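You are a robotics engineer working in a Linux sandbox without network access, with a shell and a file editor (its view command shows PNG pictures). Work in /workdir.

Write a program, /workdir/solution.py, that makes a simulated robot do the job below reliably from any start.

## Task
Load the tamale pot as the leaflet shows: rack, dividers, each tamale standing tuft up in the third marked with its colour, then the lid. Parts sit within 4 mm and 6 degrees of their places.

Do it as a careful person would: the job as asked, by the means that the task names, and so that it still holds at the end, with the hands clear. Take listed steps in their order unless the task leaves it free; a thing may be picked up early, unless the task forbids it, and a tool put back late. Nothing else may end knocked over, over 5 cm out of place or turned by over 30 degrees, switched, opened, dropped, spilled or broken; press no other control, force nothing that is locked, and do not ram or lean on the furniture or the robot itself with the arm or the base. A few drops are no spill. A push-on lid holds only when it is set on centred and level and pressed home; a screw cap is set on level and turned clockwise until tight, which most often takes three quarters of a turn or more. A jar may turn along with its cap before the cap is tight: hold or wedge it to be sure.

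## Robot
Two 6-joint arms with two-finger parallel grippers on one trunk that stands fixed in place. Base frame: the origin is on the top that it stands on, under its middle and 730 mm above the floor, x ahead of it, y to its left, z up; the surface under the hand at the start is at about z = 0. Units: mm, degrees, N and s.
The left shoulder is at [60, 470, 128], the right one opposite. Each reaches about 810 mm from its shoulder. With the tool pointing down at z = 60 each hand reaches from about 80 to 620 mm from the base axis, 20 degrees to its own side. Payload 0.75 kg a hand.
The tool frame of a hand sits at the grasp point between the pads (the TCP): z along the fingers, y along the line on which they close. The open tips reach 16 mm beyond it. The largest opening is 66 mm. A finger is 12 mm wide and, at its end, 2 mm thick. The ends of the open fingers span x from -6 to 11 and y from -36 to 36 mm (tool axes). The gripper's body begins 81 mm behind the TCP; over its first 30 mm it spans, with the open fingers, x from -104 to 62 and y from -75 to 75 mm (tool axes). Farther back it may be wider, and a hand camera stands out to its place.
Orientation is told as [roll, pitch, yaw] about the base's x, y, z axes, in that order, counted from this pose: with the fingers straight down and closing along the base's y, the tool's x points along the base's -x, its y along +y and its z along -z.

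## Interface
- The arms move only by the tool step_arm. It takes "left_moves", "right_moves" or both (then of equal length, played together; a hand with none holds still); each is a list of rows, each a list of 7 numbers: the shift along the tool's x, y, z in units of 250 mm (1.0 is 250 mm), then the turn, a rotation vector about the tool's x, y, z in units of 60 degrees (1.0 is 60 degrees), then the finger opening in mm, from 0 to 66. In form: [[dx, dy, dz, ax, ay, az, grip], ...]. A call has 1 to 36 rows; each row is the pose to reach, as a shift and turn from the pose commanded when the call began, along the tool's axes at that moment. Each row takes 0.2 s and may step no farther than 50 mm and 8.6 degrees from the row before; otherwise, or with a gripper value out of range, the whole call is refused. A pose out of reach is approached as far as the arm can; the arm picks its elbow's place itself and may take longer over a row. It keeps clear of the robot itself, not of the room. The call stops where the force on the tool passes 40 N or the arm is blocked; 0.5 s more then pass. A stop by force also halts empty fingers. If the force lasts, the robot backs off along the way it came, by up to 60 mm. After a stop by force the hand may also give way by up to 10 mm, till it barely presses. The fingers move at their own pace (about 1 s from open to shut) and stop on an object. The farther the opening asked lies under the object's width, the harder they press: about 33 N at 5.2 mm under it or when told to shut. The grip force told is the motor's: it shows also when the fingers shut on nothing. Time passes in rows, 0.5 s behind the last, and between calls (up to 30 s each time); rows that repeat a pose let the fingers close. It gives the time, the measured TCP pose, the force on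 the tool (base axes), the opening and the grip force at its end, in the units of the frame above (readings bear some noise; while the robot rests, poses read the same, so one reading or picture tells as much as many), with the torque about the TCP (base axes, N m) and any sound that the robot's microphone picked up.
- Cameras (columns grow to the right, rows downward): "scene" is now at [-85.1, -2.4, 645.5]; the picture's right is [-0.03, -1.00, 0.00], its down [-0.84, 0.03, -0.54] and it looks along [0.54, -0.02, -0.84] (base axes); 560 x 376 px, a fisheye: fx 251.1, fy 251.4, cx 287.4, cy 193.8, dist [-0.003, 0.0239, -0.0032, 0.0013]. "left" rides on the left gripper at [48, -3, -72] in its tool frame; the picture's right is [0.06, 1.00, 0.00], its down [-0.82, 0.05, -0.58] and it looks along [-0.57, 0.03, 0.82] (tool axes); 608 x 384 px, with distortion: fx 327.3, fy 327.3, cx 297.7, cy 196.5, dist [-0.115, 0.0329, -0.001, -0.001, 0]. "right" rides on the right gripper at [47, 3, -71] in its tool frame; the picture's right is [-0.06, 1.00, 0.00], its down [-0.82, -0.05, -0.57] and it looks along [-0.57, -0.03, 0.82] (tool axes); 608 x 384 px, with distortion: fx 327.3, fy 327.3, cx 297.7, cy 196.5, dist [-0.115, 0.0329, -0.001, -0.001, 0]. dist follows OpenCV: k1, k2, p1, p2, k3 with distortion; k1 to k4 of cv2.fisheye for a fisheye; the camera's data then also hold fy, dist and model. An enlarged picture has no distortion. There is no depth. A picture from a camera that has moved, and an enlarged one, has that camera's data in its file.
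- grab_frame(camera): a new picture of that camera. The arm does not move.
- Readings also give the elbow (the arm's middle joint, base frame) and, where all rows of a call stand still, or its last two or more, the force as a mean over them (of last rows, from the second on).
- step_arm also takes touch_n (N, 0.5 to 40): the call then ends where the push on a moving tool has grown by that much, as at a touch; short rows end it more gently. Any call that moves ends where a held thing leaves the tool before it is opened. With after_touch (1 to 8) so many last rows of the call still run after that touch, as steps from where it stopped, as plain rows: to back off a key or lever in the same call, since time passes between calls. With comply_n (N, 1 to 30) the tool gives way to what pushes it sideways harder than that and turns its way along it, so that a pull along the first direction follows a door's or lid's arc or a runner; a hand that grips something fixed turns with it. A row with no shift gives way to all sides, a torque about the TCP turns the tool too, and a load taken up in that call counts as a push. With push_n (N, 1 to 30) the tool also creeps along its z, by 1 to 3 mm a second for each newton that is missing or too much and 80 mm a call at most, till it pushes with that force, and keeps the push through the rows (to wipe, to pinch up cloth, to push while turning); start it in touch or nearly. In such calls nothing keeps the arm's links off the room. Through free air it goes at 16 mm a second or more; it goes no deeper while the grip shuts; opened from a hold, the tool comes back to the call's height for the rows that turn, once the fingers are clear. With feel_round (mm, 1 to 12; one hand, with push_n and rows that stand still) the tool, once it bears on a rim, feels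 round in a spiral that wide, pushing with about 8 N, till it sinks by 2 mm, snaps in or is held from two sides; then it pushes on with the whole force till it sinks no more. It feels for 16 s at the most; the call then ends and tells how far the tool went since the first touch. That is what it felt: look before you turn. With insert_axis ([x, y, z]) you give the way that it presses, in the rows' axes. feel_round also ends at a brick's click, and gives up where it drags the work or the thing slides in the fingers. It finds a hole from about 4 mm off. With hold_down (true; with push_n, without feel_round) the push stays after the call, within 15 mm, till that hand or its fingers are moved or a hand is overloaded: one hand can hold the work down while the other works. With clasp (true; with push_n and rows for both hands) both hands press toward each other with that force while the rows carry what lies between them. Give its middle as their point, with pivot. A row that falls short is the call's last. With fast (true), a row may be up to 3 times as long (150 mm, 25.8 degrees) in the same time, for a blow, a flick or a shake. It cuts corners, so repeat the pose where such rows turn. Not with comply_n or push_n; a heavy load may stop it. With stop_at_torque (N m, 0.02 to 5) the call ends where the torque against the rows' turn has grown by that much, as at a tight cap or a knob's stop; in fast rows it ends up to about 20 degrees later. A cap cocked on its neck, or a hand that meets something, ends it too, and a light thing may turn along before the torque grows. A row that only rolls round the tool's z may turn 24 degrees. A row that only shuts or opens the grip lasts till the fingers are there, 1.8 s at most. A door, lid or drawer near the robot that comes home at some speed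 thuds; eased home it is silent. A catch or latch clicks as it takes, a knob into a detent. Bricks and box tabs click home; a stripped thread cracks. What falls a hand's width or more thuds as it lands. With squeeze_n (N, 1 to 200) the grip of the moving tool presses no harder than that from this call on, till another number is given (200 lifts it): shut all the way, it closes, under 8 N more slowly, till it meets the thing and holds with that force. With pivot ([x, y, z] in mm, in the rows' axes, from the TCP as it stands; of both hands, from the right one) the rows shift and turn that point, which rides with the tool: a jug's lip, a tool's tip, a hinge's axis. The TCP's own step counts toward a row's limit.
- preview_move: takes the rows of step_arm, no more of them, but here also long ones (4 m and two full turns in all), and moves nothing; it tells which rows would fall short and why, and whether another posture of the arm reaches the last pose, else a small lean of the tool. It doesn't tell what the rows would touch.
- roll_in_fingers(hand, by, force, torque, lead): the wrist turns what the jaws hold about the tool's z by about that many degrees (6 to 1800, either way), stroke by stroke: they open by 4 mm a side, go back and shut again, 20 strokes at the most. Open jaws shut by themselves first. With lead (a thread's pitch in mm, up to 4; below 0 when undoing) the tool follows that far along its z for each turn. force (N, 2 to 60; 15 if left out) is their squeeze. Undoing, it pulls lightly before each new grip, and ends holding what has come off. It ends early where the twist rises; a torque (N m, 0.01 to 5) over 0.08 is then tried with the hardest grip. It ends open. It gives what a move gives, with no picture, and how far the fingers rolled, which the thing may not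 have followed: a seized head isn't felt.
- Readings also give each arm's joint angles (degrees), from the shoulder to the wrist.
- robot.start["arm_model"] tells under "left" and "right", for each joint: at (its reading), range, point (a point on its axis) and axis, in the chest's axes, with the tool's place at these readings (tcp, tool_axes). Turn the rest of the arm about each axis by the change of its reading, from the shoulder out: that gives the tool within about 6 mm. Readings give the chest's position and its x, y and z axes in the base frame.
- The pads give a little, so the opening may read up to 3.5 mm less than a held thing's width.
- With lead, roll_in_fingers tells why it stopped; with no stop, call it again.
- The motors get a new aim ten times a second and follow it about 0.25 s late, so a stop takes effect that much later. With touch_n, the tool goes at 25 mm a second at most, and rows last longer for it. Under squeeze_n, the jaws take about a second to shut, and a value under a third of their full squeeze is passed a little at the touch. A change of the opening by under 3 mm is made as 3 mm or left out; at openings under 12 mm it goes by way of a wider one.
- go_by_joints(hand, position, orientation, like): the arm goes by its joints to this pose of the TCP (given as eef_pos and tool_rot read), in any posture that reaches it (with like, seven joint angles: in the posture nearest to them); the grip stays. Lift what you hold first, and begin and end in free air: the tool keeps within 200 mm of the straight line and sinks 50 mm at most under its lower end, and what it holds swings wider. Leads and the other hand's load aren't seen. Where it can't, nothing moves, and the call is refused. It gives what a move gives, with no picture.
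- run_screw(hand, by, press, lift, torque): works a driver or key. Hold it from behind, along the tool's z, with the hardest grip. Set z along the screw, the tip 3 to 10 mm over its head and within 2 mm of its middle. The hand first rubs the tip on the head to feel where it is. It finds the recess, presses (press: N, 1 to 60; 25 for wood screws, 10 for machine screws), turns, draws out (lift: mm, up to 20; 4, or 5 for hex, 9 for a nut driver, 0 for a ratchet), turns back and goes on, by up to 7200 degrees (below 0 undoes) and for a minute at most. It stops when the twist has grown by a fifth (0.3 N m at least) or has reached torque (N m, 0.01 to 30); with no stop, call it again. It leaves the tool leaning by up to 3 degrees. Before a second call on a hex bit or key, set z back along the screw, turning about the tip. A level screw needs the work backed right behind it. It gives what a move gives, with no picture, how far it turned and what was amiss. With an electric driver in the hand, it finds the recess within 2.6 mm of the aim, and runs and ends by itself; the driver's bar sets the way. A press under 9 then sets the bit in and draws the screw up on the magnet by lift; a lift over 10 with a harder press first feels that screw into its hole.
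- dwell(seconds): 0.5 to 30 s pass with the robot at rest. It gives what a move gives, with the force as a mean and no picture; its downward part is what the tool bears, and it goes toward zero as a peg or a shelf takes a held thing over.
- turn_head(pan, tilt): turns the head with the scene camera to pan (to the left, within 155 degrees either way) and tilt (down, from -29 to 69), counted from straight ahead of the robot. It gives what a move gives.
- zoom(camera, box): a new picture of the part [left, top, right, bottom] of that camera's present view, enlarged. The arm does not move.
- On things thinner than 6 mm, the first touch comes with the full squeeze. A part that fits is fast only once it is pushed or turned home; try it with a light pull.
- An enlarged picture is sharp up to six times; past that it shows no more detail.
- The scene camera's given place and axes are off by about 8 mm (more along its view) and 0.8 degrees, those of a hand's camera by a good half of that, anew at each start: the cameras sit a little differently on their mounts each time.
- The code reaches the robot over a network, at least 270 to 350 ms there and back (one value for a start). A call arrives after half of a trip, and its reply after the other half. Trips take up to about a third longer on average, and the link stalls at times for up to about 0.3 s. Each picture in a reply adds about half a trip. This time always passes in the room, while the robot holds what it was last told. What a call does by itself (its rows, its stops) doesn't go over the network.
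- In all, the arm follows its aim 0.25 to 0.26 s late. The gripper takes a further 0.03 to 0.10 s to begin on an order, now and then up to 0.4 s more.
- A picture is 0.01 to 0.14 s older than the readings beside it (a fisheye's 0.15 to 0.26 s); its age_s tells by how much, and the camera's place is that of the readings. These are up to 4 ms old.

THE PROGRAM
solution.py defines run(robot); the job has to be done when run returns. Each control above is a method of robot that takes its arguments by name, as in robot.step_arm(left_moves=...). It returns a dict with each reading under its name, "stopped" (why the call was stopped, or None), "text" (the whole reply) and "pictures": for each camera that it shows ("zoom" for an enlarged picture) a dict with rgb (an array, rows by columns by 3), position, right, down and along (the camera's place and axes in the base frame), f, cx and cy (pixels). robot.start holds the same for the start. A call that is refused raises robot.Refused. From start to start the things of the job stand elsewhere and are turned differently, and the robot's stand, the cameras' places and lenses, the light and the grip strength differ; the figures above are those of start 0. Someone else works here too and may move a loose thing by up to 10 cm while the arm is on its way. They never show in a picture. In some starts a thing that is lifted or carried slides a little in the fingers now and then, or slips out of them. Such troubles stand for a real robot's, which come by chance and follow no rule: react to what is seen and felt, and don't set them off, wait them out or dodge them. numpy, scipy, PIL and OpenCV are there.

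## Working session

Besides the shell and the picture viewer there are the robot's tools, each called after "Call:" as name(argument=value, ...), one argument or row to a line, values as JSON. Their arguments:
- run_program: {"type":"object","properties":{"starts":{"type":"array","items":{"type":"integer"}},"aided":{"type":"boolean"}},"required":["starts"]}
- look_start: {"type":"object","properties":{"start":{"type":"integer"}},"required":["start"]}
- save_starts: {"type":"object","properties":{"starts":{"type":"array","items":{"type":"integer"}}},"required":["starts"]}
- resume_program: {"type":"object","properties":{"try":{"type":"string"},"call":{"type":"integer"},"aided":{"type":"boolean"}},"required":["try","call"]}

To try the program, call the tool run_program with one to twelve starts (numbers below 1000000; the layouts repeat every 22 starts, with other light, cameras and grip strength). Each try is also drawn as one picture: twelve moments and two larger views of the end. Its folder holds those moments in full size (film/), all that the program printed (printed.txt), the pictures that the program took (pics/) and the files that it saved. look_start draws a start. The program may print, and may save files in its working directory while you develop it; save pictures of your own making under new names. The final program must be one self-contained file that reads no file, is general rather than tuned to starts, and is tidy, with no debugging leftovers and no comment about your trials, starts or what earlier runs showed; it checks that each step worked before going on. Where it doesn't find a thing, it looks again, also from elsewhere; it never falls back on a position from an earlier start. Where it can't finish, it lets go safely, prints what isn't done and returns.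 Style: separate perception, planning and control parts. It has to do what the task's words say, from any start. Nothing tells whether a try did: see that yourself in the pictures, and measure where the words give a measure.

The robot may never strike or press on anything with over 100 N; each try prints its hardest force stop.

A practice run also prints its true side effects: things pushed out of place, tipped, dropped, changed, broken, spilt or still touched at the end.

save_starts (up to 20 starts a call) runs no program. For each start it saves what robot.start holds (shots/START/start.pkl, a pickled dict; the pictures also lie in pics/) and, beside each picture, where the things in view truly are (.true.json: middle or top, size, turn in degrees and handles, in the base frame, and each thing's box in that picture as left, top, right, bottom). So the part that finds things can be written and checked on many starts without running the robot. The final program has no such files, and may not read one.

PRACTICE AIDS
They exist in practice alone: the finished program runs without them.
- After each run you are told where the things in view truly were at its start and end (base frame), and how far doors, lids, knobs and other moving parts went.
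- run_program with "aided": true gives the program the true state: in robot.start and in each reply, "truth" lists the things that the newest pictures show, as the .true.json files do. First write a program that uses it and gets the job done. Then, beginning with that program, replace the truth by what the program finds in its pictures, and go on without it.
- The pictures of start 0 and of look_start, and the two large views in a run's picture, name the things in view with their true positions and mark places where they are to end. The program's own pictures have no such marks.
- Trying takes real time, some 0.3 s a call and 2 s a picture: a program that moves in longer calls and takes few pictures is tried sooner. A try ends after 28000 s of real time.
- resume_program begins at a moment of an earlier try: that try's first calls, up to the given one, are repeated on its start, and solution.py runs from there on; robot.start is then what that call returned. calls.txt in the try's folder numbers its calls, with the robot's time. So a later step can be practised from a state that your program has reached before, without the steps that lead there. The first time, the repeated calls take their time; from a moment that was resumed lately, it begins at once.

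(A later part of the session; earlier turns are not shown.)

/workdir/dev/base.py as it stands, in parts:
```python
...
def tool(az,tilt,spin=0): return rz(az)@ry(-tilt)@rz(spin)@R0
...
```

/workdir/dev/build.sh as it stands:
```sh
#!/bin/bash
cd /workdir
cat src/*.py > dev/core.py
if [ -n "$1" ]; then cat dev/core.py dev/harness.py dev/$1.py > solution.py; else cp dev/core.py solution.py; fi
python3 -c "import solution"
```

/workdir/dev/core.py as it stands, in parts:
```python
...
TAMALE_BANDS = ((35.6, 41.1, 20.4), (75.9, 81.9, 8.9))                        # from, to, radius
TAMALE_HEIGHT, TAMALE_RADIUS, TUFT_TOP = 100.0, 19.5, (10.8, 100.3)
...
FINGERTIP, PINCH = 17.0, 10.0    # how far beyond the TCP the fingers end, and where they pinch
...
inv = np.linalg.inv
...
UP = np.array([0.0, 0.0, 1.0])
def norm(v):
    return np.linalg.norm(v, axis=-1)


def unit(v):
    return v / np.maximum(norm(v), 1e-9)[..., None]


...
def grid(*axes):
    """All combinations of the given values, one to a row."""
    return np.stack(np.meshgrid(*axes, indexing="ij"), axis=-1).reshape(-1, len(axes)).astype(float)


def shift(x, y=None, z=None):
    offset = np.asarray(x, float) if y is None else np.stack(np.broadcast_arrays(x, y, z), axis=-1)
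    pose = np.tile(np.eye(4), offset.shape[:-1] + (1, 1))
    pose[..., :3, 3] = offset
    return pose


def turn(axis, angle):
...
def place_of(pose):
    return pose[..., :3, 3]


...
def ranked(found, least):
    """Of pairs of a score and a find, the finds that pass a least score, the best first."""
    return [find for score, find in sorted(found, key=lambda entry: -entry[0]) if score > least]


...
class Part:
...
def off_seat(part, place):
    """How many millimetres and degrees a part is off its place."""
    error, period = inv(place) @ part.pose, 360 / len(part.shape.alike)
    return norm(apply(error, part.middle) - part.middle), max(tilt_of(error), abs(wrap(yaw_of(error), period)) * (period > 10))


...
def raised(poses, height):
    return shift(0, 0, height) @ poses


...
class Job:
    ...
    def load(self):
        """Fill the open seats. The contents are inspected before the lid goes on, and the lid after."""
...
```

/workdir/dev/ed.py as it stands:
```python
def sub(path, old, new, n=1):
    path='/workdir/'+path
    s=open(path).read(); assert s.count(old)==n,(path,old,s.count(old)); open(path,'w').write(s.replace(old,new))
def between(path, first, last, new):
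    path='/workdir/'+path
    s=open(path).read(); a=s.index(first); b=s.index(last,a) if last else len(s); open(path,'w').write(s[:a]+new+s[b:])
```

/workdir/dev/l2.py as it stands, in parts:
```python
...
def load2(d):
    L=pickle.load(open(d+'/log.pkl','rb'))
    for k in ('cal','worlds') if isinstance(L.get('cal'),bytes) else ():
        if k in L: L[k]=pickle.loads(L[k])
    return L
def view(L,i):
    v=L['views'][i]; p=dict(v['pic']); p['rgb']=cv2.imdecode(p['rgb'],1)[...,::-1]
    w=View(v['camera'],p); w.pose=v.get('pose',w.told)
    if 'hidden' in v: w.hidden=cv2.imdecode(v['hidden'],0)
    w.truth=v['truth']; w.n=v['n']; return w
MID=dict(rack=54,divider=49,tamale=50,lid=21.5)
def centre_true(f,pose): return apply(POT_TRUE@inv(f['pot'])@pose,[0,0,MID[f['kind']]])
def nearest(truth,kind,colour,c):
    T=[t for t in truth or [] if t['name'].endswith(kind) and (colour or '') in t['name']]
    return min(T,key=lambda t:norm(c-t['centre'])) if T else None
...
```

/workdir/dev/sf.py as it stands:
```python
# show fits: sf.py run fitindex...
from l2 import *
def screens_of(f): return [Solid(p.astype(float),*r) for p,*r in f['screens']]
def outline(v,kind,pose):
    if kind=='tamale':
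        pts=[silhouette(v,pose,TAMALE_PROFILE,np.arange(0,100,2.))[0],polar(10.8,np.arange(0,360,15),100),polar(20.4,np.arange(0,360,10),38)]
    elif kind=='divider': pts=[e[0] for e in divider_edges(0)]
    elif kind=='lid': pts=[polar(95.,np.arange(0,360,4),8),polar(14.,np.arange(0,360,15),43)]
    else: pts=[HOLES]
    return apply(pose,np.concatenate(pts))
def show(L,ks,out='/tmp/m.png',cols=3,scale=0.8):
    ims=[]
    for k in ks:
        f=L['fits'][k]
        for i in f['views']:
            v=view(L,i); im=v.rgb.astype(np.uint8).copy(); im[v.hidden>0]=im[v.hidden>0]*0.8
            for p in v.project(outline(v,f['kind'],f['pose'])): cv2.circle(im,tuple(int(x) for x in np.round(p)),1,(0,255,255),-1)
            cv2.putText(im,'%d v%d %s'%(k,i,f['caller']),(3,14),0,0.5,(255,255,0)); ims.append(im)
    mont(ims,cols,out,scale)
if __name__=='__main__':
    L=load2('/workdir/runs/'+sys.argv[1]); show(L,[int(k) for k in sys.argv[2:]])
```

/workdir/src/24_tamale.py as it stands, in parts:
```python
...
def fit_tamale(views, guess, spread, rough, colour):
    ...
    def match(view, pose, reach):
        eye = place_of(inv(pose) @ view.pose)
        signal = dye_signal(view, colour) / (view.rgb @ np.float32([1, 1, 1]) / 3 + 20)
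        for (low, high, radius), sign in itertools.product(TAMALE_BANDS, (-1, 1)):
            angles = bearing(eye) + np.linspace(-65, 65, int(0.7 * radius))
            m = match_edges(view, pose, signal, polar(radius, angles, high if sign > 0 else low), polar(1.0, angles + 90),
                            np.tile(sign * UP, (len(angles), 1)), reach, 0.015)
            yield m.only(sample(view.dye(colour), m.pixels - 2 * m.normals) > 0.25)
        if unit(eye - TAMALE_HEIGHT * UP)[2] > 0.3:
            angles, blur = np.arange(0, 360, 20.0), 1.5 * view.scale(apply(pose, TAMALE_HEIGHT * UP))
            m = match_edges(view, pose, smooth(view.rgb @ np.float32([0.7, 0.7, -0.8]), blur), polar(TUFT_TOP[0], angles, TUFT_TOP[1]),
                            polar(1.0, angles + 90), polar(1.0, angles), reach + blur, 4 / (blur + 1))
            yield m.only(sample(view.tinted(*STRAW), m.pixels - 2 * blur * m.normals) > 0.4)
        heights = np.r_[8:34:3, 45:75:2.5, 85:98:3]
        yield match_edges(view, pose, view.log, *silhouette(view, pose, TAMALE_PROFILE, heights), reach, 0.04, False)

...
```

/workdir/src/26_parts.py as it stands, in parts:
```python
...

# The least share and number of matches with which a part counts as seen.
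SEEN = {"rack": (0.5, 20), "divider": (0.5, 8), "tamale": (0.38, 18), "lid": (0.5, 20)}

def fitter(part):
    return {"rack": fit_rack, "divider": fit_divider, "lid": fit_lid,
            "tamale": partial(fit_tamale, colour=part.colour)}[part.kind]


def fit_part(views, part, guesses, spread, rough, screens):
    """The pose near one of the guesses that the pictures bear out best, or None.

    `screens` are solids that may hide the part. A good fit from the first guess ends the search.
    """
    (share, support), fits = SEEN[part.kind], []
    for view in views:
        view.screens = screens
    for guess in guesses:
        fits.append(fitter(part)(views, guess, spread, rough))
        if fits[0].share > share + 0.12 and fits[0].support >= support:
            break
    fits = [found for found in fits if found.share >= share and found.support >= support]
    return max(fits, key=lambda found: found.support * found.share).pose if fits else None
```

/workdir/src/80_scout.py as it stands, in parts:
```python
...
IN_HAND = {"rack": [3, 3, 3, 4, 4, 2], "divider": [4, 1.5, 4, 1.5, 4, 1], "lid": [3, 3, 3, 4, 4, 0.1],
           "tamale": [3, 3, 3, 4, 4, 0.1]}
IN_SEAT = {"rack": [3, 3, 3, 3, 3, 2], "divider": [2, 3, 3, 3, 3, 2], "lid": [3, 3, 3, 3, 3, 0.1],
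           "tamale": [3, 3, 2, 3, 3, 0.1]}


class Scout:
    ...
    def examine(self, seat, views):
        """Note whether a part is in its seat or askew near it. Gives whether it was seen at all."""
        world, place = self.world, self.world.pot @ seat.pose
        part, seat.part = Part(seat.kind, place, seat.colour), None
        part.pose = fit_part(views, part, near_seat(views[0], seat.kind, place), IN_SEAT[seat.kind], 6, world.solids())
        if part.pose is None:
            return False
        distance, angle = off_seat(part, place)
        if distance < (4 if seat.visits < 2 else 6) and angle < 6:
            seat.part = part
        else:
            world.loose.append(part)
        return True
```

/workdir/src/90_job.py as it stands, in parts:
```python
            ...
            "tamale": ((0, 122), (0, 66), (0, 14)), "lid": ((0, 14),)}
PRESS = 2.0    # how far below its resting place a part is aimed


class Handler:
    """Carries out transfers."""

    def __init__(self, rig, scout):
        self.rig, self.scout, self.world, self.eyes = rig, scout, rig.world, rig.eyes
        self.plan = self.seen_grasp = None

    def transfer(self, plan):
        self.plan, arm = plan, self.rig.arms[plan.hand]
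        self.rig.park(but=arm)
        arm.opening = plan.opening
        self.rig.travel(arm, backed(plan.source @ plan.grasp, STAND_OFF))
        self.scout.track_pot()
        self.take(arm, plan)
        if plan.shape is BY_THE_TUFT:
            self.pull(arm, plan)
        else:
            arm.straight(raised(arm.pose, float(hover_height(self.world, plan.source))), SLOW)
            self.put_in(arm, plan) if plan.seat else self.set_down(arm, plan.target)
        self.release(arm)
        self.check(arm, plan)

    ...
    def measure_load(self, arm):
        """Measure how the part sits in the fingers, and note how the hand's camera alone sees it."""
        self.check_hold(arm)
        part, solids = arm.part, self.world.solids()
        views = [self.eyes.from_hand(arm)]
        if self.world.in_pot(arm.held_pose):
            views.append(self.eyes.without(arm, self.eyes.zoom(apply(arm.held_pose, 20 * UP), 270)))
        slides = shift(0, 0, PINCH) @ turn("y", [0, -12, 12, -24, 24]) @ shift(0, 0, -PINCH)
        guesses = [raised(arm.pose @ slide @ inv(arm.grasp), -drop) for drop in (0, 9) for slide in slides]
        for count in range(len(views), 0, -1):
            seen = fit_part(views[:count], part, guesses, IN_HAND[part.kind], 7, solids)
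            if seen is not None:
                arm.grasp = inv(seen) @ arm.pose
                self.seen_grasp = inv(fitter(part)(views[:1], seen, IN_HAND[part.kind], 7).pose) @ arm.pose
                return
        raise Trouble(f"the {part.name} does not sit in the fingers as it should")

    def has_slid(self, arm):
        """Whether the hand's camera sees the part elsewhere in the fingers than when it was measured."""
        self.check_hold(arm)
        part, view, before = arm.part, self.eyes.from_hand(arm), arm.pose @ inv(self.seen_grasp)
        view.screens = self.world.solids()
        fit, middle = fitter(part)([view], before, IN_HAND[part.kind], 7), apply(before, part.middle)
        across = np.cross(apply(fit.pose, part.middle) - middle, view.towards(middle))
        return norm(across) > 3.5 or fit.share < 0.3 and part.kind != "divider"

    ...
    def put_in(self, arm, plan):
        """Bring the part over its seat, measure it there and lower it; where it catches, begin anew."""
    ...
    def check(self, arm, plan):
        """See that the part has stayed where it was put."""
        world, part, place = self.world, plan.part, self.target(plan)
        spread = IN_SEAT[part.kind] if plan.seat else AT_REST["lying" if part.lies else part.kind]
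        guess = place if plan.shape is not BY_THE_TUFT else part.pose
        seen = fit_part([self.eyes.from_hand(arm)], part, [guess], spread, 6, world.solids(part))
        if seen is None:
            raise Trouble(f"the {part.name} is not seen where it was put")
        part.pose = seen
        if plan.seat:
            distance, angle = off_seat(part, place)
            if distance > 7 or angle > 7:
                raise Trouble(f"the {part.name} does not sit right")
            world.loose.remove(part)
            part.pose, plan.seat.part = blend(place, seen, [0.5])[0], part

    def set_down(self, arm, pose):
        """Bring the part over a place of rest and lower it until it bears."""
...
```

View /tmp/m.png

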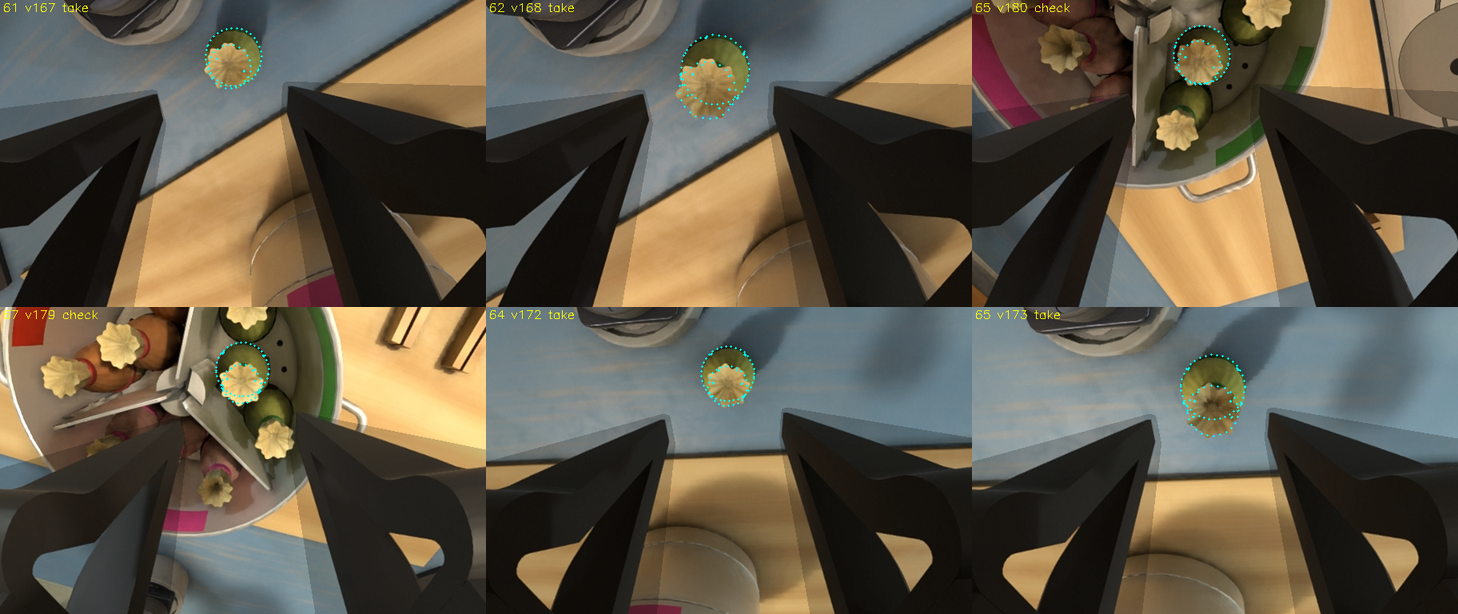

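```bash
cd /workdir && export OMP_NUM_THREADS=1 && cat > /tmp/t3.py <<'EOF'
import sys,glob; sys.path.insert(0,'/workdir/dev')
from sf import *
rows=[]
for d in sorted(glob.glob('/workdir/runs/02[23]*')):
    L=load2(d)
    for k,f in enumerate(L['fits']):
        if f['kind']!='tamale' or len(f['views'])!=1: continue
        v=view(L,f['views'][0]); e=unit(place_of(inv(f['pose'])@v.pose)-50*UP)[2]
        rows.append((np.degrees(np.arccos(abs(e))),f['share'],f['support'],f['ok']))
rows=np.array(rows)
for a,b in ((0,5),(5,10),(10,13),(13,16),(16,20),(20,25),(25,35),(35,90)):
    r=rows[(rows[:,0]>=a)&(rows[:,0]<b)]
    if len(r): print(a,b,len(r),np.percentile(r[:,1],[0,10,50]),np.percentile(r[:,2],[0,10,50]))
EOF
python3 /tmp/t3.py
```

```text
0 5 2 [0.25 0.26 0.32] [15.  15.8 19. ]
5 10 4 [0.34 0.37 0.44] [24.  25.8 31.5]
10 13 3 [0.41 0.44 0.55] [32. 34. 42.]
13 16 32 [0.47 0.53 0.61] [33.  35.2 53.5]
16 20 29 [0.41 0.49 0.66] [34.  36.8 55. ]
20 25 22 [0.54 0.58 0.68] [46.  48.1 57.5]
25 35 111 [0.39 0.6  0.7 ] [31. 44. 62.]
35 90 393 [0.51 0.64 0.75] [23. 39. 54.]
```

```bash
cd /workdir && export OMP_NUM_THREADS=1 && python3 - <<'EOF'
import sys; sys.path.insert(0,'dev')
from ed import *
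sub('src/24_tamale.py','''        for (low, high, radius), sign in itertools.product(TAMALE_BANDS, (-1, 1)):
''','''        end_on = abs(unit(eye - TAMALE_HEIGHT / 2 * UP)[2]) > 0.985
        for (low, high, radius), sign in itertools.product(() if end_on else TAMALE_BANDS, (-1, 1)):
''')
sub('src/26_parts.py','''# The least share and number of matches with which a part counts as seen.
SEEN = {"rack": (0.5, 20), "divider": (0.5, 8), "tamale": (0.38, 18), "lid": (0.5, 20)}''',
'''# The least number and share of matches with which a part counts as seen, and the share that leaves no doubt.
SEEN = {"rack": (20, 0.5, 0.62), "divider": (8, 0.5, 0.85), "tamale": (15, 0.38, 0.55), "lid": (20, 0.5, 0.75)}''')
sub('src/26_parts.py','''    (share, support), fits = SEEN[part.kind], []''','''    (support, share, certain), fits = SEEN[part.kind], []''')
sub('src/26_parts.py','''fits[0].share > share + 0.12 and''','''fits[0].share > certain and''')
sub('src/90_job.py','''        slides = shift(0, 0, PINCH) @ turn("y", [0, -12, 12, -24, 24]) @ shift(0, 0, -PINCH)
        guesses = [raised(arm.pose @ slide @ inv(arm.grasp), -drop) for drop in (0, 9) for slide in slides]
        for count in range(len(views), 0, -1):
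            seen = fit_part(views[:count], part, guesses, IN_HAND[part.kind], 7, solids)
            if seen is not None:
                arm.grasp = inv(seen) @ arm.pose
                self.seen_grasp = inv(fitter(part)(views[:1], seen, IN_HAND[part.kind], 7).pose) @ arm.pose
                return
''','''        for count in range(len(views), 0, -1):
            seen = fit_part(views[:count], part, arm.pose @ SLIDES @ inv(arm.grasp), IN_HAND[part.kind], 7, solids)
            if seen is not None:
                arm.grasp = inv(seen) @ arm.pose
                fit = fitter(part)(views[:1], seen, IN_HAND[part.kind], 7)
                self.seen_grasp, self.seen_share = inv(fit.pose) @ arm.pose, fit.share
                return
''')
sub('src/90_job.py','''return norm(across) > 3.5 or fit.share < 0.3 and part.kind != "divider"''','''return norm(across) > 3.5 or fit.share < 0.45 * self.seen_share and part.kind != "divider"''')
sub('src/90_job.py','''self.plan = self.seen_grasp = None''','''self.plan = self.seen_grasp = self.seen_share = None''')
sub('src/90_job.py','''PRESS = 2.0    # how far below its resting place a part is aimed
''','''PRESS = 2.0    # how far below its resting place a part is aimed
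# The ways in which a part may have slid or swung between the fingers, in the tool frame.
SLIDES = np.concatenate([shift(grid([0, -9, 9], [0], [0, 9, 18])),
                         *(shift(0, 0, PINCH + out) @ turn("y", [-12, 12, -24, 24]) @ shift(0, 0, -PINCH) for out in (0, 9))])
''')
sub('src/90_job.py','''            self.put_in(arm, plan) if plan.seat else self.set_down(arm, plan.target)
''','''            if plan.seat:
                self.put_in(arm, plan)
            else:
                self.set_down(arm, plan.target)
''')
sub('src/80_scout.py','''        distance, angle = off_seat(part, place)
        if distance < (4 if seat.visits < 2 else 6) and angle < 6:
''','''        distance, angle = off_seat(part, place)
        if distance < (SEATED[seat.kind] if seat.visits < 4 else 6) and angle < 6:
''')
sub('src/80_scout.py','''           "tamale": [3, 3, 2, 3, 3, 0.1]}
''','''           "tamale": [3, 3, 2, 3, 3, 0.1]}
SEATED = {"rack": 4.0, "divider": 4.0, "lid": 4.0, "tamale": 3.5}    # a part seen farther from its place is set anew
''')
EOF
dev/build.sh none; grep -n 'seat.visits\|\.visits' src/*.py; cat > /tmp/t4.py <<'EOF'
import sys,glob; sys.path.insert(0,'/workdir/dev')
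from sf import *
out=[]
for d in sorted(glob.glob('/workdir/runs/02[123]*')):
    L=load2(d)
    for k,f in enumerate(L['fits']):
        if f['caller']!='measure_load2' or (f['share']>0.6 and f['kind']=='tamale') or f['share']>0.85 : continue
        V=[view(L,i) for i in f['views']]; tool=L['views'][f['views'][0]]['tool']
        p=fit_part(V,Part(f['kind'],None,f['colour']),tool@SLIDES@inv(tool)@f['guess'],f['spread'],7,screens_of(f))
        def err(p):
            if p is None: return np.nan
            c=centre_true(f,p); t=nearest(V[1].truth,f['kind'],f['colour'],c); return norm(c-t['centre'])
        out.append((f['kind'],err(f['pose']),err(p)))
        if not abs(out[-1][1]-out[-1][2])<1: print(d[-11:],k,out[-1])
for kind in SEEN:
    a=np.array([o[1:] for o in out if o[0]==kind]); 
    if len(a): print(kind,len(a),np.nanmean(a,0),np.nanmax(a,0))
EOF
time python3 /tmp/t4.py
```

```text
src/80_scout.py:161:        doubtful = [seat for seat in world.open_seats if seat.visits and world.missing(seat.name)]
src/80_scout.py:178:        if distance < (SEATED[seat.kind] if seat.visits < 4 else 6) and angle < 6:
src/90_job.py:109:        plan.seat.visits += 1
021_start41 32 ('tamale', np.float64(1.7256183099499272), np.float64(5.641139702162097))
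021_start43 15 ('divider', np.float64(1.5884106280562944), np.float64(3.9086429850050823))
022_start56 27 ('tamale', np.float64(0.6654281582440144), np.float64(3.9728548895555766))
022_start57 15 ('divider', np.float64(2.0955856700748186), np.float64(4.911133354584597))
022_start59 15 ('divider', np.float64(1.8779560240904685), np.float64(3.135046932898928))
023_start63 11 ('divider', np.float64(2.7989622598600556), np.float64(5.965688664306088))
023_start64 11 ('divider', np.float64(2.493659479849455), np.float64(0.5858986396074104))
023_start67 11 ('divider', np.float64(8.81710255605557), np.float64(0.5340926662010278))
rack 11 [0.76 0.76] [1.56 1.58]
divider 30 [2.01 2.07] [8.82 5.97]
tamale 38 [1.46 1.69] [3.77 5.64]
lid 3 [1.05 1.04] [1.4  1.41]
real	0m56.840s
user	0m55.916s
sys	0m0.357s
```

```bash
cd /workdir && export OMP_NUM_THREADS=1 && cat > /tmp/t4.py <<'EOF'
import sys,glob,pickle; sys.path.insert(0,'/workdir/dev')
from sf import *
out=[]
for d in sorted(glob.glob('/workdir/runs/019*')+glob.glob('/workdir/runs/02[123]*')):
    L=load2(d)
    for k,f in enumerate(L['fits']):
        if f['caller']!='measure_load2' or f['kind'] in ('rack','lid') or (f['share']>0.62 and f['kind']=='tamale'): continue
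        V=[view(L,i) for i in f['views']]; tool=L['views'][f['views'][0]]['tool']
        for v in V: v.screens=screens_of(f)
        def err(p):
            c=centre_true(f,p); t=nearest(V[1].truth,f['kind'],f['colour'],c); return norm(c-t['centre'])
        F=fitter(Part(f['kind'],None,f['colour'])); row=[]
        for g in tool@SLIDES@inv(tool)@f['guess']:
            r=F(V,g,f['spread'],7); r2=F(V,r.pose,f['spread'],7)
            m=shift(0,0,MID[f['kind']])
            row.append((r.support,r.share,err(r.pose),r2.support,r2.share,err(r2.pose),norm(place_of((r.pose-f['guess'])@m))))
        out.append((d[-11:],k,f['kind'],np.array(row)))
pickle.dump(out,open('/tmp/t4.pkl','wb'))
EOF
time python3 /tmp/t4.py; cat > /tmp/t5.py <<'EOF'
import pickle,numpy as np
np.set_printoptions(suppress=True,precision=2,linewidth=200)
O=pickle.load(open('/tmp/t4.pkl','rb'))
for kind,certs in (('divider',(0.62,0.75,0.85)),('tamale',(0.5,0.55))):
  for cert in certs:
    for bonus in (1,1.15,1.3,1.5):
      for refit in (0,1):
        E=[]
        for d,k,kd,r in O:
            if kd!=kind: continue
            if r[0,1]>cert: E.append(r[0,2]); continue
            m=r[:,0]*r[:,1]; m[0]*=bonus; i=m.argmax(); E.append(r[i,5 if refit and i else 2])
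        print(kind,cert,bonus,refit,len(E),np.mean(E).round(2),np.sort(E)[-5:])
EOF
python3 /tmp/t5.py
```

```text
Still running in the background as job /tmp/bash_jobs.1000/9a2e1ad1fabf (pid 20129).
```

```bash
cd /tmp/bash_jobs.1000/9a2e1ad1fabf; ls; cat stdout stderr; cat rc 2>/dev/null; ps aux | grep t4 | head -3
```

```text
pid
rc
stderr
stdout
waiter
divider 0.62 1 0 109 1.5 [3.14 3.34 3.7  3.79 4.91]
divider 0.62 1 1 109 1.51 [3.14 3.34 3.76 3.82 4.91]
divider 0.62 1.15 0 109 1.5 [3.14 3.34 3.7  3.79 4.91]
divider 0.62 1.15 1 109 1.51 [3.14 3.34 3.76 3.82 4.91]
divider 0.62 1.3 0 109 1.5 [3.14 3.34 3.7  3.79 4.91]
divider 0.62 1.3 1 109 1.51 [3.14 3.34 3.76 3.82 4.91]
divider 0.62 1.5 0 109 1.5 [3.14 3.34 3.7  3.79 4.91]
divider 0.62 1.5 1 109 1.51 [3.14 3.34 3.76 3.82 4.91]
divider 0.75 1 0 109 1.53 [3.14 3.34 3.7  3.79 4.91]
divider 0.75 1 1 109 1.53 [3.34 3.34 3.76 3.82 4.91]
divider 0.75 1.15 0 109 1.53 [3.14 3.34 3.7  3.79 4.91]
divider 0.75 1.15 1 109 1.52 [3.34 3.34 3.76 3.82 4.91]
divider 0.75 1.3 0 109 1.53 [3.14 3.34 3.7  3.79 4.91]
divider 0.75 1.3 1 109 1.53 [3.34 3.34 3.76 3.82 4.91]
divider 0.75 1.5 0 109 1.52 [3.14 3.34 3.7  3.79 4.91]
divider 0.75 1.5 1 109 1.52 [3.34 3.34 3.76 3.82 4.91]
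divider 0.85 1 0 109 1.62 [3.79 3.91 4.91 5.97 6.5 ]
divider 0.85 1 1 109 1.59 [3.76 3.82 4.11 4.91 6.05]
divider 0.85 1.15 0 109 1.63 [3.79 3.91 4.91 5.97 6.5 ]
divider 0.85 1.15 1 109 1.6 [3.76 3.82 4.11 4.91 6.05]
divider 0.85 1.3 0 109 1.56 [3.34 3.7  3.79 4.91 5.97]
divider 0.85 1.3 1 109 1.56 [3.34 3.76 3.82 4.91 6.05]
divider 0.85 1.5 0 109 1.52 [3.14 3.34 3.7  3.79 4.91]
divider 0.85 1.5 1 109 1.52 [3.34 3.34 3.76 3.82 4.91]
tamale 0.5 1 0 111 2.16 [11.04 11.74 12.38 13.52 13.84]
tamale 0.5 1 1 111 2.1 [ 9.72 10.86 11.74 13.73 13.74]
tamale 0.5 1.15 0 111 2.16 [11.04 11.74 12.38 13.52 13.84]
tamale 0.5 1.15 1 111 2.1 [ 9.72 10.86 11.74 13.73 13.74]
tamale 0.5 1.3 0 111 2.16 [11.04 11.74 12.38 13.52 13.84]
tamale 0.5 1.3 1 111 2.1 [ 9.72 10.86 11.74 13.73 13.74]
tamale 0.5 1.5 0 111 1.98 [ 6.54  9.72 11.74 12.38 13.84]
tamale 0.5 1.5 1 111 1.91 [ 5.79  5.8   9.72 11.74 13.73]
tamale 0.55 1 0 111 2.21 [11.04 11.74 12.38 13.52 13.84]
tamale 0.55 1 1 111 2.13 [ 9.72 10.86 11.74 13.73 13.74]
tamale 0.55 1.15 0 111 2.21 [11.04 11.74 12.38 13.52 13.84]
tamale 0.55 1.15 1 111 2.13 [ 9.72 10.86 11.74 13.73 13.74]
tamale 0.55 1.3 0 111 2.2 [11.04 11.74 12.38 13.52 13.84]
tamale 0.55 1.3 1 111 2.13 [ 9.72 10.86 11.74 13.73 13.74]
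tamale 0.55 1.5 0 111 2.01 [ 6.54  9.72 11.74 12.38 13.84]
tamale 0.55 1.5 1 111 1.94 [ 5.79  5.8   9.72 11.74 13.73]

real	14m2.981s
user	13m54.088s
sys	0m0.499s
0
root       355  0.0  0.0      0     0 ?        I<    2026   0:00 [kworker/R-ext4-rsv-conversion]
root       365  0.0  0.0      0     0 ?        I<    2026   0:00 [kworker/R-ext4-rsv-conversion]
root     19735  0.0  0.0      0     0 ?        I    03:06   0:00 [kworker/u8:1-ext4-rsv-conversion]
```

```bash
cd /workdir && export OMP_NUM_THREADS=1 && python3 - <<'EOF'
import sys; sys.path.insert(0,'dev')
from ed import *
s=open('src/26_parts.py').read()
i=s.index('# The least number and share'); 
s=s[:i]+'''# The least number and share of matches with which a part counts as seen, and the share that leaves no doubt.
SEEN = {"rack": (20, 0.5, 0.62), "divider": (8, 0.5, 0.7), "tamale": (15, 0.38, 0.5), "lid": (20, 0.5, 0.7)}


def fitter(part):
    return {"rack": fit_rack, "divider": fit_divider, "lid": fit_lid,
            "tamale": partial(fit_tamale, colour=part.colour)}[part.kind]


def fit_part(views, part, guesses, spread, rough, screens):
    """The pose near one of the guesses that the pictures bear out best, or None.

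    `screens` are solids that may hide the part. The first guess is the likeliest.
    """
    (support, share, certain), found = SEEN[part.kind], []
    for view in views:
        view.screens = screens
    for index, guess in enumerate(guesses):
        fit = fitter(part)(views, guess, spread, rough)
        if fit.share >= share and fit.support >= support:
            if index == 0 and fit.share > certain:
                return fit.pose
            found.append((fit.support * fit.share * (1 if index else 1.5), fit.pose))
    return next(iter(ranked(found, 0)), None)


'''
open('src/26_parts.py','w').write(s)
EOF
dev/build.sh none; tail -3 src/24_tamale.py | cat -A | tail -3
```

```text
    return np.concatenate(poses)$
$
$
```

Call:
run_program(
  starts=[68,69,70,71,72,73,74,75,76,77],
  aided=true,
)

```text
start 68: the program ran to its end; ended at 829 s after 519 calls; force stops 0; side effects: none; picture: runs/024_start68/film.png
truly, at the start (base frame, mm): steaming rack middle [249.0, 213.0, 63.0], turned -90.0 degrees; divider middle [447.0, -170.0, 58.0], turned 0.0 degrees; divider middle [447.0, -240.0, 58.0], turned 0.0 degrees; divider middle [447.0, -310.0, 58.0], turned 0.0 degrees; green tamale middle [265.0, -270.0, 59.0], turned -34.0 degrees; green tamale middle [304.0, -388.0, 59.0], turned -150.0 degrees; green tamale middle [-2.0, -226.0, 50.0], turned -42.0 degrees; red tamale middle [168.0, -236.0, 59.0], turned 78.0 degrees; red tamale middle [365.0, -178.0, 59.0], turned 155.0 degrees; red tamale middle [425.0, -412.0, 50.0], turned 128.0 degrees; pink tamale middle [62.0, -107.0, 50.0], turned -156.0 degrees; pink tamale middle [102.0, 15.0, 50.0], turned 172.0 degrees; pink tamale middle [342.0, -242.0, 59.0], turned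 -74.0 degrees; tamale pot lid middle [420.0, 290.0, 31.0], turned -90.0 degrees; milk fudge middle [230.0, 701.0, 9.0], turned 176.0 degrees; tamale pot middle [332.0, -2.0, 80.0], turned -90.0 degrees
truly, at the end (base frame, mm): tamale pot lid middle [335.0, -3.0, 166.0], turned -129.0 degrees; milk fudge middle [230.0, 701.0, 9.0], turned 176.0 degrees; coconut bar middle [90.0, 691.0, 9.0], turned -175.0 degrees; pink gift box right inner wall middle [120.0, 768.0, 1.0], turned to 0.0 degrees (shut 90.0, open 0.0); pink gift box right lid wing middle [280.0, 839.0, 1.0], turned to 0.0 degrees (shut 90.0, open 0.0); pink gift box right back ear middle [198.0, 829.0, 1.0], turned to 0.0 degrees (shut 90.0, open 0.0)
truly, parts that move: pink gift box right inner wall turns from 90 (shut) to 0 (open) degrees: 0 at the start, 0 to 0 on the way, 0 at the end; pink gift box right lid wing turns from 90 (shut) to 0 (open) degrees: 0 at the start, 0 to 0 on the way, 0 at the end; pink gift box right back ear turns from 90 (shut) to 0 (open) degrees: 0 at the start, 0 to 0 on the way, 0 at the end
Setback: the right arm did not get through: stopped in row 6 (right hand): the held thing left the tool; the commanded pose is now the measured one
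Done: the pot is loaded and the lid is on.

start 69: the program ran to its end; ended at 748 s after 520 calls; force stops 0; side effects: none; picture: runs/024_start69/film.png
truly, at the start (base frame, mm): steaming rack middle [198.0, 280.0, 61.0], turned 177.0 degrees; divider middle [447.0, -170.0, 58.0], turned 0.0 degrees; divider middle [447.0, -240.0, 58.0], turned 0.0 degrees; divider middle [447.0, -310.0, 58.0], turned 0.0 degrees; green tamale middle [79.0, -55.0, 19.0], turned 89.0 degrees; green tamale middle [160.0, 45.0, 59.0], turned -142.0 degrees; green tamale middle [81.0, -162.0, 50.0], turned -66.0 degrees; red tamale middle [249.0, -376.0, 59.0], turned 91.0 degrees; red tamale middle [478.0, -118.0, 59.0], turned -14.0 degrees; red tamale middle [359.0, -252.0, 59.0], turned -100.0 degrees; pink tamale middle [176.0, -256.0, 59.0], turned 154.0 degrees; pink tamale middle [260.0, -263.0, 59.0], turned -62.0 degrees; pink tamale middle [458.0, -372.0, 59.0], turned -180.0 degrees; tamale pot lid middle [498.0, 351.0, 31.0], turned 0.0 degrees; milk fudge middle [230.0, 701.0, 9.0], turned 176.0 degrees; coconut bar middle [90.0, 691.0, 9.0], turned -175.0 degrees
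truly, at the end (base frame, mm): steaming rack middle [333.0, -3.0, 67.0], turned 150.0 degrees; divider middle [308.0, -44.0, 88.0], turned 59.0 degrees; divider middle [309.0, 39.0, 88.0], turned 120.0 degrees; divider middle [378.0, -2.0, 88.0], turned 1.0 degrees; green tamale middle [79.0, -53.0, 19.0], turned 89.0 degrees; green tamale middle [390.0, -29.0, 89.0], turned 148.0 degrees; green tamale middle [324.0, -68.0, 89.0], turned -65.0 degrees; red tamale middle [391.0, 25.0, 89.0], turned 123.0 degrees; red tamale middle [324.0, 63.0, 89.0], turned 6.0 degrees; red tamale middle [351.0, 33.0, 89.0], turned -79.0 degrees; pink tamale middle [279.0, -43.0, 89.0], turned 134.0 degrees; pink tamale middle [279.0, 37.0, 89.0], turned -3.0 degrees; pink tamale middle [292.0, -4.0, 89.0], turned -128.0 degrees; tamale pot lid middle [498.0, 351.0, 31.0], turned 0.0 degrees; milk fudge middle [230.0, 701.0, 9.0], turned 176.0 degrees; coconut bar middle [90.0, 691.0, 9.0], turned -175.0 degrees
Setback: the right arm did not get through: out of reach
Setback: no green tamale is within reach
Setback: no green tamale is within reach
Setback: no green tamale is within reach
Not done, not in place: green tamale, lid

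start 70: the program ran to its end; ended at 1030 s after 661 calls; force stops 0; side effects: none; picture: runs/024_start70/film.png
truly, at the start (base frame, mm): steaming rack middle [198.0, 292.0, 61.0], turned -78.0 degrees; divider middle [447.0, -170.0, 58.0], turned 0.0 degrees; divider middle [447.0, -240.0, 58.0], turned 0.0 degrees; divider middle [447.0, -310.0, 58.0], turned 0.0 degrees; green tamale middle [205.0, -118.0, 59.0], turned -3.0 degrees; green tamale middle [202.0, -378.0, 59.0], turned 139.0 degrees; green tamale middle [266.0, -218.0, 59.0], turned 35.0 degrees; red tamale middle [127.0, 35.0, 50.0], turned -12.0 degrees; red tamale middle [342.0, -172.0, 59.0], turned 98.0 degrees; red tamale middle [347.0, -366.0, 59.0], turned -30.0 degrees; pink tamale middle [163.0, -286.0, 59.0], turned -88.0 degrees; pink tamale middle [84.0, -191.0, 19.0], turned -92.0 degrees; pink tamale middle [315.0, -288.0, 59.0], turned -34.0 degrees; tamale pot lid middle [420.0, 290.0, 31.0], turned -90.0 degrees; tamale pot middle [332.0, -2.0, 80.0], turned -90.0 degrees; steamer board middle [337.0, -2.0, 14.0], turned -90.0 degrees
truly, at the end (base frame, mm): tamale pot lid middle [333.0, -3.0, 166.0], turned -122.0 degrees; milk fudge middle [230.0, 701.0, 9.0], turned 176.0 degrees; coconut bar middle [90.0, 691.0, 9.0], turned -175.0 degrees; pink gift box right inner wall middle [120.0, 768.0, 1.0], turned to 0.0 degrees (shut 90.0, open 0.0); pink gift box right lid wing middle [280.0, 839.0, 1.0], turned to 0.0 degrees (shut 90.0, open 0.0); pink gift box right back ear middle [198.0, 829.0, 1.0], turned to 0.0 degrees (shut 90.0, open 0.0)
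truly, parts that move: pink gift box right inner wall turns from 90 (shut) to 0 (open) degrees: 0 at the start, 0 to 0 on the way, 0 at the end; pink gift box right lid wing turns from 90 (shut) to 0 (open) degrees: 0 at the start, 0 to 0 on the way, 0 at the end; pink gift box right back ear turns from 90 (shut) to 0 (open) degrees: 0 at the start, 0 to 0 on the way, 0 at the end
Setback: the right arm did not get through: stopped in row 5 (right hand): the held thing left the tool; the commanded pose is now the measured one
Setback: the left arm did not get through: stopped in row 7 (left hand): the held thing left the tool; the commanded pose is now the measured one
Done: the pot is loaded and the lid is on.

start 71: the program ran to its end; ended at 739 s after 486 calls; force stops 0; side effects: none; picture: runs/024_start71/film.png
truly, at the start (base frame, mm): steaming rack middle [181.0, 281.0, 61.0], turned 154.0 degrees; divider middle [447.0, -170.0, 58.0], turned 0.0 degrees; divider middle [447.0, -240.0, 58.0], turned 0.0 degrees; divider middle [447.0, -310.0, 58.0], turned 0.0 degrees; green tamale middle [116.0, -7.0, 50.0], turned -61.0 degrees; green tamale middle [15.0, -159.0, 50.0], turned 105.0 degrees; green tamale middle [230.0, -467.0, 19.0], turned -179.0 degrees; red tamale middle [67.0, -75.0, 50.0], turned 99.0 degrees; red tamale middle [342.0, -172.0, 59.0], turned 98.0 degrees; red tamale middle [502.0, -361.0, 59.0], turned 34.0 degrees; pink tamale middle [218.0, -292.0, 59.0], turned 119.0 degrees; pink tamale middle [200.0, -224.0, 59.0], turned -121.0 degrees; pink tamale middle [329.0, -337.0, 59.0], turned -87.0 degrees; tamale pot lid middle [465.0, 363.0, 31.0], turned -28.0 degrees; milk fudge middle [230.0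, 701.0, 9.0], turned 176.0 degrees; coconut bar middle [90.0, 691.0, 9.0], turned -175.0 degrees
truly, at the end (base frame, mm): tamale pot lid middle [333.0, -2.0, 166.0], turned -68.0 degrees; milk fudge middle [230.0, 701.0, 9.0], turned 176.0 degrees; coconut bar middle [90.0, 691.0, 9.0], turned -175.0 degrees; pink gift box right inner wall middle [120.0, 768.0, 1.0], turned to 0.0 degrees (shut 90.0, open 0.0); pink gift box right lid wing middle [280.0, 839.0, 1.0], turned to 0.0 degrees (shut 90.0, open 0.0); pink gift box right back ear middle [198.0, 829.0, 1.0], turned to 0.0 degrees (shut 90.0, open 0.0)
truly, parts that move: pink gift box right inner wall turns from 90 (shut) to 0 (open) degrees: 0 at the start, 0 to 0 on the way, 0 at the end; pink gift box right lid wing turns from 90 (shut) to 0 (open) degrees: 0 at the start, 0 to 0 on the way, 0 at the end; pink gift box right back ear turns from 90 (shut) to 0 (open) degrees: 0 at the start, 0 to 0 on the way, 0 at the end
Done: the pot is loaded and the lid is on.

start 72: the program ran to its end; ended at 1003 s after 631 calls; force stops 0; side effects: none; picture: runs/024_start72/film.png
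truly, at the start (base frame, mm): steaming rack middle [177.0, 282.0, 58.0], turned -31.0 degrees; divider middle [447.0, -170.0, 58.0], turned 0.0 degrees; divider middle [447.0, -240.0, 58.0], turned 0.0 degrees; divider middle [447.0, -310.0, 58.0], turned 0.0 degrees; green tamale middle [32.0, -87.0, 50.0], turned -80.0 degrees; green tamale middle [248.0, -253.0, 59.0], turned -43.0 degrees; green tamale middle [266.0, -376.0, 59.0], turned 165.0 degrees; red tamale middle [73.0, -274.0, 19.0], turned 90.0 degrees; red tamale middle [467.0, 88.0, 59.0], turned -157.0 degrees; red tamale middle [445.0, -379.0, 59.0], turned -137.0 degrees; pink tamale middle [199.0, -354.0, 59.0], turned -171.0 degrees; pink tamale middle [182.0, 51.0, 59.0], turned -51.0 degrees; pink tamale middle [363.0, -386.0, 59.0], turned -96.0 degrees; tamale pot lid middle [420.0, 290.0, 31.0], turned -90.0 degrees; milk fudge middle [230.0, 701.0, 9.0], turned 176.0 degrees
truly, at the end (base frame, mm): tamale pot lid middle [333.0, -1.0, 166.0], turned -119.0 degrees; milk fudge middle [230.0, 701.0, 9.0], turned 176.0 degrees; coconut bar middle [90.0, 691.0, 9.0], turned -175.0 degrees; pink gift box right inner wall middle [120.0, 768.0, 1.0], turned to 0.0 degrees (shut 90.0, open 0.0); pink gift box right lid wing middle [280.0, 839.0, 1.0], turned to 0.0 degrees (shut 90.0, open 0.0); pink gift box right back ear middle [198.0, 829.0, 1.0], turned to 0.0 degrees (shut 90.0, open 0.0)
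truly, parts that move: pink gift box right inner wall turns from 90 (shut) to 0 (open) degrees: 0 at the start, 0 to 0 on the way, 0 at the end; pink gift box right lid wing turns from 90 (shut) to 0 (open) degrees: 0 at the start, 0 to 0 on the way, 0 at the end; pink gift box right back ear turns from 90 (shut) to 0 (open) degrees: 0 at the start, 0 to 0 on the way, 0 at the end
Setback: no divider is within reach
Setback: the green tamale is not where it was
Done: the pot is loaded and the lid is on.

start 73: the program ran to its end; ended at 944 s after 602 calls; force stops 0; side effects: none; picture: runs/024_start73/film.png
truly, at the start (base frame, mm): steaming rack middle [249.0, 213.0, 63.0], turned -90.0 degrees; divider middle [447.0, -170.0, 58.0], turned 0.0 degrees; divider middle [447.0, -240.0, 58.0], turned 0.0 degrees; divider middle [447.0, -310.0, 58.0], turned 0.0 degrees; green tamale middle [118.0, -203.0, 50.0], turned 110.0 degrees; green tamale middle [189.0, -120.0, 59.0], turned 58.0 degrees; green tamale middle [118.0, -307.0, 50.0], turned -89.0 degrees; red tamale middle [265.0, -468.0, 20.0], turned -180.0 degrees; red tamale middle [350.0, -196.0, 59.0], turned -160.0 degrees; red tamale middle [443.0, -375.0, 59.0], turned -148.0 degrees; pink tamale middle [66.0, -77.0, 50.0], turned 46.0 degrees; pink tamale middle [82.0, 70.0, 19.0], turned -88.0 degrees; pink tamale middle [318.0, -292.0, 59.0], turned -10.0 degrees; tamale pot lid middle [492.0, 359.0, 31.0], turned 71.0 degrees; milk fudge middle [230.0, 701.0, 9.0], turned 176.0 degrees; tamale pot middle [332.0, -2.0, 80.0], turned -90.0 degrees
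truly, at the end (base frame, mm): tamale pot lid middle [333.0, -1.0, 166.0], turned 21.0 degrees; milk fudge middle [230.0, 701.0, 9.0], turned 176.0 degrees; coconut bar middle [90.0, 691.0, 9.0], turned -175.0 degrees; pink gift box right inner wall middle [120.0, 768.0, 1.0], turned to 0.0 degrees (shut 90.0, open 0.0); pink gift box right lid wing middle [280.0, 839.0, 1.0], turned to 0.0 degrees (shut 90.0, open 0.0)
truly, parts that move: pink gift box right inner wall turns from 90 (shut) to 0 (open) degrees: 0 at the start, 0 to 0 on the way, 0 at the end; pink gift box right lid wing turns from 90 (shut) to 0 (open) degrees: 0 at the start, 0 to 0 on the way, 0 at the end
Setback: the right arm did not get through: stopped in row 7 (right hand): the held thing left the tool; the commanded pose is now the measured one
Done: the pot is loaded and the lid is on.

start 74: the program ran to its end; ended at 868 s after 578 calls; force stops 0; side effects: none; picture: runs/024_start74/film.png
truly, at the start (base frame, mm): steaming rack middle [165.0, 263.0, 61.0], turned 162.0 degrees; divider middle [447.0, -170.0, 58.0], turned 0.0 degrees; divider middle [447.0, -240.0, 58.0], turned 0.0 degrees; divider middle [447.0, -310.0, 58.0], turned 0.0 degrees; green tamale middle [190.0, -122.0, 59.0], turned 119.0 degrees; green tamale middle [33.0, -204.0, 50.0], turned 174.0 degrees; green tamale middle [262.0, -473.0, 19.0], turned 5.0 degrees; red tamale middle [273.0, -242.0, 59.0], turned -52.0 degrees; red tamale middle [342.0, -172.0, 59.0], turned 98.0 degrees; red tamale middle [528.0, -470.0, 20.0], turned 179.0 degrees; pink tamale middle [172.0, -319.0, 59.0], turned -103.0 degrees; pink tamale middle [193.0, -252.0, 59.0], turned -55.0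 degrees; pink tamale middle [342.0, -242.0, 59.0], turned -74.0 degrees; tamale pot lid middle [420.0, 290.0, 31.0], turned -90.0 degrees; milk fudge middle [230.0, 701.0, 9.0], turned 176.0 degrees
truly, at the end (base frame, mm): tamale pot lid middle [333.0, -2.0, 166.0], turned -130.0 degrees; milk fudge middle [230.0, 701.0, 9.0], turned 176.0 degrees; coconut bar middle [90.0, 691.0, 9.0], turned -175.0 degrees; pink gift box right inner wall middle [120.0, 768.0, 1.0], turned to 0.0 degrees (shut 90.0, open 0.0); pink gift box right lid wing middle [280.0, 839.0, 1.0], turned to 0.0 degrees (shut 90.0, open 0.0); pink gift box right back ear middle [198.0, 829.0, 1.0], turned to 0.0 degrees (shut 90.0, open 0.0)
truly, parts that move: pink gift box right inner wall turns from 90 (shut) to 0 (open) degrees: 0 at the start, 0 to 0 on the way, 0 at the end; pink gift box right lid wing turns from 90 (shut) to 0 (open) degrees: 0 at the start, 0 to 0 on the way, 0 at the end; pink gift box right back ear turns from 90 (shut) to 0 (open) degrees: 0 at the start, 0 to 0 on the way, 0 at the end
Done: the pot is loaded and the lid is on.

start 75: the program ran to its end; ended at 981 s after 617 calls; force stops 0; side effects: none; picture: runs/024_start75/film.png
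truly, at the start (base frame, mm): steaming rack middle [227.0, 270.0, 63.0], turned -72.0 degrees; divider middle [447.0, -170.0, 58.0], turned 0.0 degrees; divider middle [447.0, -240.0, 58.0], turned 0.0 degrees; divider middle [447.0, -310.0, 58.0], turned 0.0 degrees; green tamale middle [54.0, -306.0, 50.0], turned -164.0 degrees; green tamale middle [230.0, -474.0, 19.0], turned 4.0 degrees; green tamale middle [90.0, 27.0, 50.0], turned -34.0 degrees; red tamale middle [31.0, -120.0, 50.0], turned -28.0 degrees; red tamale middle [342.0, -172.0, 59.0], turned 98.0 degrees; red tamale middle [321.0, -376.0, 59.0], turned -62.0 degrees; pink tamale middle [203.0, -274.0, 59.0], turned 103.0 degrees; pink tamale middle [184.0, -26.0, 59.0], turned -135.0 degrees; pink tamale middle [325.0, -288.0, 59.0], turned 71.0 degrees; tamale pot lid middle [475.0, 372.0, 31.0], turned 69.0 degrees; tamale pot middle [332.0, -2.0, 80.0], turned -90.0 degrees; steamer board middle [337.0, -2.0, 14.0], turned -90.0 degrees
truly, at the end (base frame, mm): tamale pot lid middle [334.0, -2.0, 166.0], turned 19.0 degrees; milk fudge middle [230.0, 701.0, 9.0], turned 176.0 degrees; coconut bar middle [90.0, 691.0, 9.0], turned -175.0 degrees; pink gift box right inner wall middle [120.0, 768.0, 1.0], turned to 0.0 degrees (shut 90.0, open 0.0); pink gift box right lid wing middle [280.0, 839.0, 1.0], turned to 0.0 degrees (shut 90.0, open 0.0)
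truly, parts that move: pink gift box right inner wall turns from 90 (shut) to 0 (open) degrees: 0 at the start, 0 to 0 on the way, 0 at the end; pink gift box right lid wing turns from 90 (shut) to 0 (open) degrees: 0 at the start, 0 to 0 on the way, 0 at the end
Done: the pot is loaded and the lid is on.

start 76: the program ran to its end; ended at 811 s after 512 calls; force stops 0; side effects: none; picture: runs/024_start76/film.png
truly, at the start (base frame, mm): steaming rack middle [249.0, 213.0, 63.0], turned -90.0 degrees; divider middle [447.0, -170.0, 58.0], turned 0.0 degrees; divider middle [447.0, -240.0, 58.0], turned 0.0 degrees; divider middle [447.0, -310.0, 58.0], turned 0.0 degrees; green tamale middle [73.0, -138.0, 20.0], turned -90.0 degrees; green tamale middle [63.0, -265.0, 50.0], turned 114.0 degrees; green tamale middle [163.0, -52.0, 59.0], turned 74.0 degrees; red tamale middle [-8.0, -261.0, 50.0], turned -163.0 degrees; red tamale middle [358.0, -358.0, 59.0], turned -77.0 degrees; pink tamale middle [249.0, -382.0, 59.0], turned 139.0 degrees; pink tamale middle [272.0, -172.0, 59.0], turned -121.0 degrees; pink tamale middle [342.0, -242.0, 59.0], turned -74.0 degrees; tamale pot lid middle [420.0, 290.0, 31.0], turned -90.0 degrees; milk fudge middle [230.0, 701.0, 9.0], turned 176.0 degrees; tamale pot middle [332.0, -2.0, 80.0], turned -90.0 degrees; coconut bar middle [90.0, 691.0, 9.0], turned -175.0 degrees
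truly, at the end (base frame, mm): tamale pot lid middle [333.0, -3.0, 166.0], turned -120.0 degrees; milk fudge middle [230.0, 701.0, 9.0], turned 176.0 degrees; coconut bar middle [90.0, 691.0, 9.0], turned -175.0 degrees; pink gift box right inner wall middle [120.0, 768.0, 1.0], turned to 0.0 degrees (shut 90.0, open 0.0); pink gift box right lid wing middle [280.0, 839.0, 1.0], turned to 0.0 degrees (shut 90.0, open 0.0); pink gift box right back ear middle [198.0, 829.0, 1.0], turned to 0.0 degrees (shut 90.0, open 0.0); pink gift box right wall top middle [120.0, 796.0, 1.0], turned to 0.0 degrees (shut 90.0, open 0.0)
truly, parts that move: pink gift box right inner wall turns from 90 (shut) to 0 (open) degrees: 0 at the start, 0 to 0 on the way, 0 at the end; pink gift box right lid wing turns from 90 (shut) to 0 (open) degrees: 0 at the start, 0 to 0 on the way, 0 at the end; pink gift box right back ear turns from 90 (shut) to 0 (open) degrees: 0 at the start, 0 to 0 on the way, 0 at the end; pink gift box right wall top turns from 90 (shut) to 0 (open) degrees: 0 at the start, 0 to 0 on the way, 0 at the end
Done: the pot is loaded and the lid is on.

start 77: the program ran to its end; ended at 731 s after 487 calls; force stops 0; side effects: none; picture: runs/024_start77/film.png
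truly, at the start (base frame, mm): steaming rack middle [177.0, 242.0, 61.0], turned -83.0 degrees; divider middle [447.0, -170.0, 58.0], turned 0.0 degrees; divider middle [447.0, -240.0, 58.0], turned 0.0 degrees; divider middle [447.0, -310.0, 58.0], turned 0.0 degrees; green tamale middle [94.0, -174.0, 50.0], turned 96.0 degrees; green tamale middle [259.0, -207.0, 59.0], turned -98.0 degrees; green tamale middle [272.0, -312.0, 59.0], turned 4.0 degrees; red tamale middle [74.0, -306.0, 50.0], turned 85.0 degrees; red tamale middle [467.0, 27.0, 59.0], turned 55.0 degrees; red tamale middle [449.0, -472.0, 20.0], turned -2.0 degrees; pink tamale middle [271.0, -378.0, 59.0], turned 98.0 degrees; pink tamale middle [201.0, -380.0, 59.0], turned 124.0 degrees; pink tamale middle [353.0, -274.0, 59.0], turned -155.0 degrees; tamale pot lid middle [420.0, 290.0, 31.0], turned -90.0 degrees; milk fudge middle [230.0, 701.0, 9.0], turned 176.0 degrees; tamale pot middle [332.0, -2.0, 80.0], turned -90.0 degrees
truly, at the end (base frame, mm): tamale pot lid middle [333.0, -2.0, 166.0], turned -120.0 degrees; milk fudge middle [230.0, 701.0, 9.0], turned 176.0 degrees; coconut bar middle [90.0, 691.0, 9.0], turned -175.0 degrees; pink gift box right inner wall middle [120.0, 768.0, 1.0], turned to 0.0 degrees (shut 90.0, open 0.0); pink gift box right lid wing middle [280.0, 839.0, 1.0], turned to 0.0 degrees (shut 90.0, open 0.0); pink gift box right back ear middle [198.0, 829.0, 1.0], turned to 0.0 degrees (shut 90.0, open 0.0)
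truly, parts that move: pink gift box right inner wall turns from 90 (shut) to 0 (open) degrees: 0 at the start, 0 to 0 on the way, 0 at the end; pink gift box right lid wing turns from 90 (shut) to 0 (open) degrees: 0 at the start, 0 to 0 on the way, 0 at the end; pink gift box right back ear turns from 90 (shut) to 0 (open) degrees: 0 at the start, 0 to 0 on the way, 0 at the end
Done: the pot is loaded and the lid is on.
```

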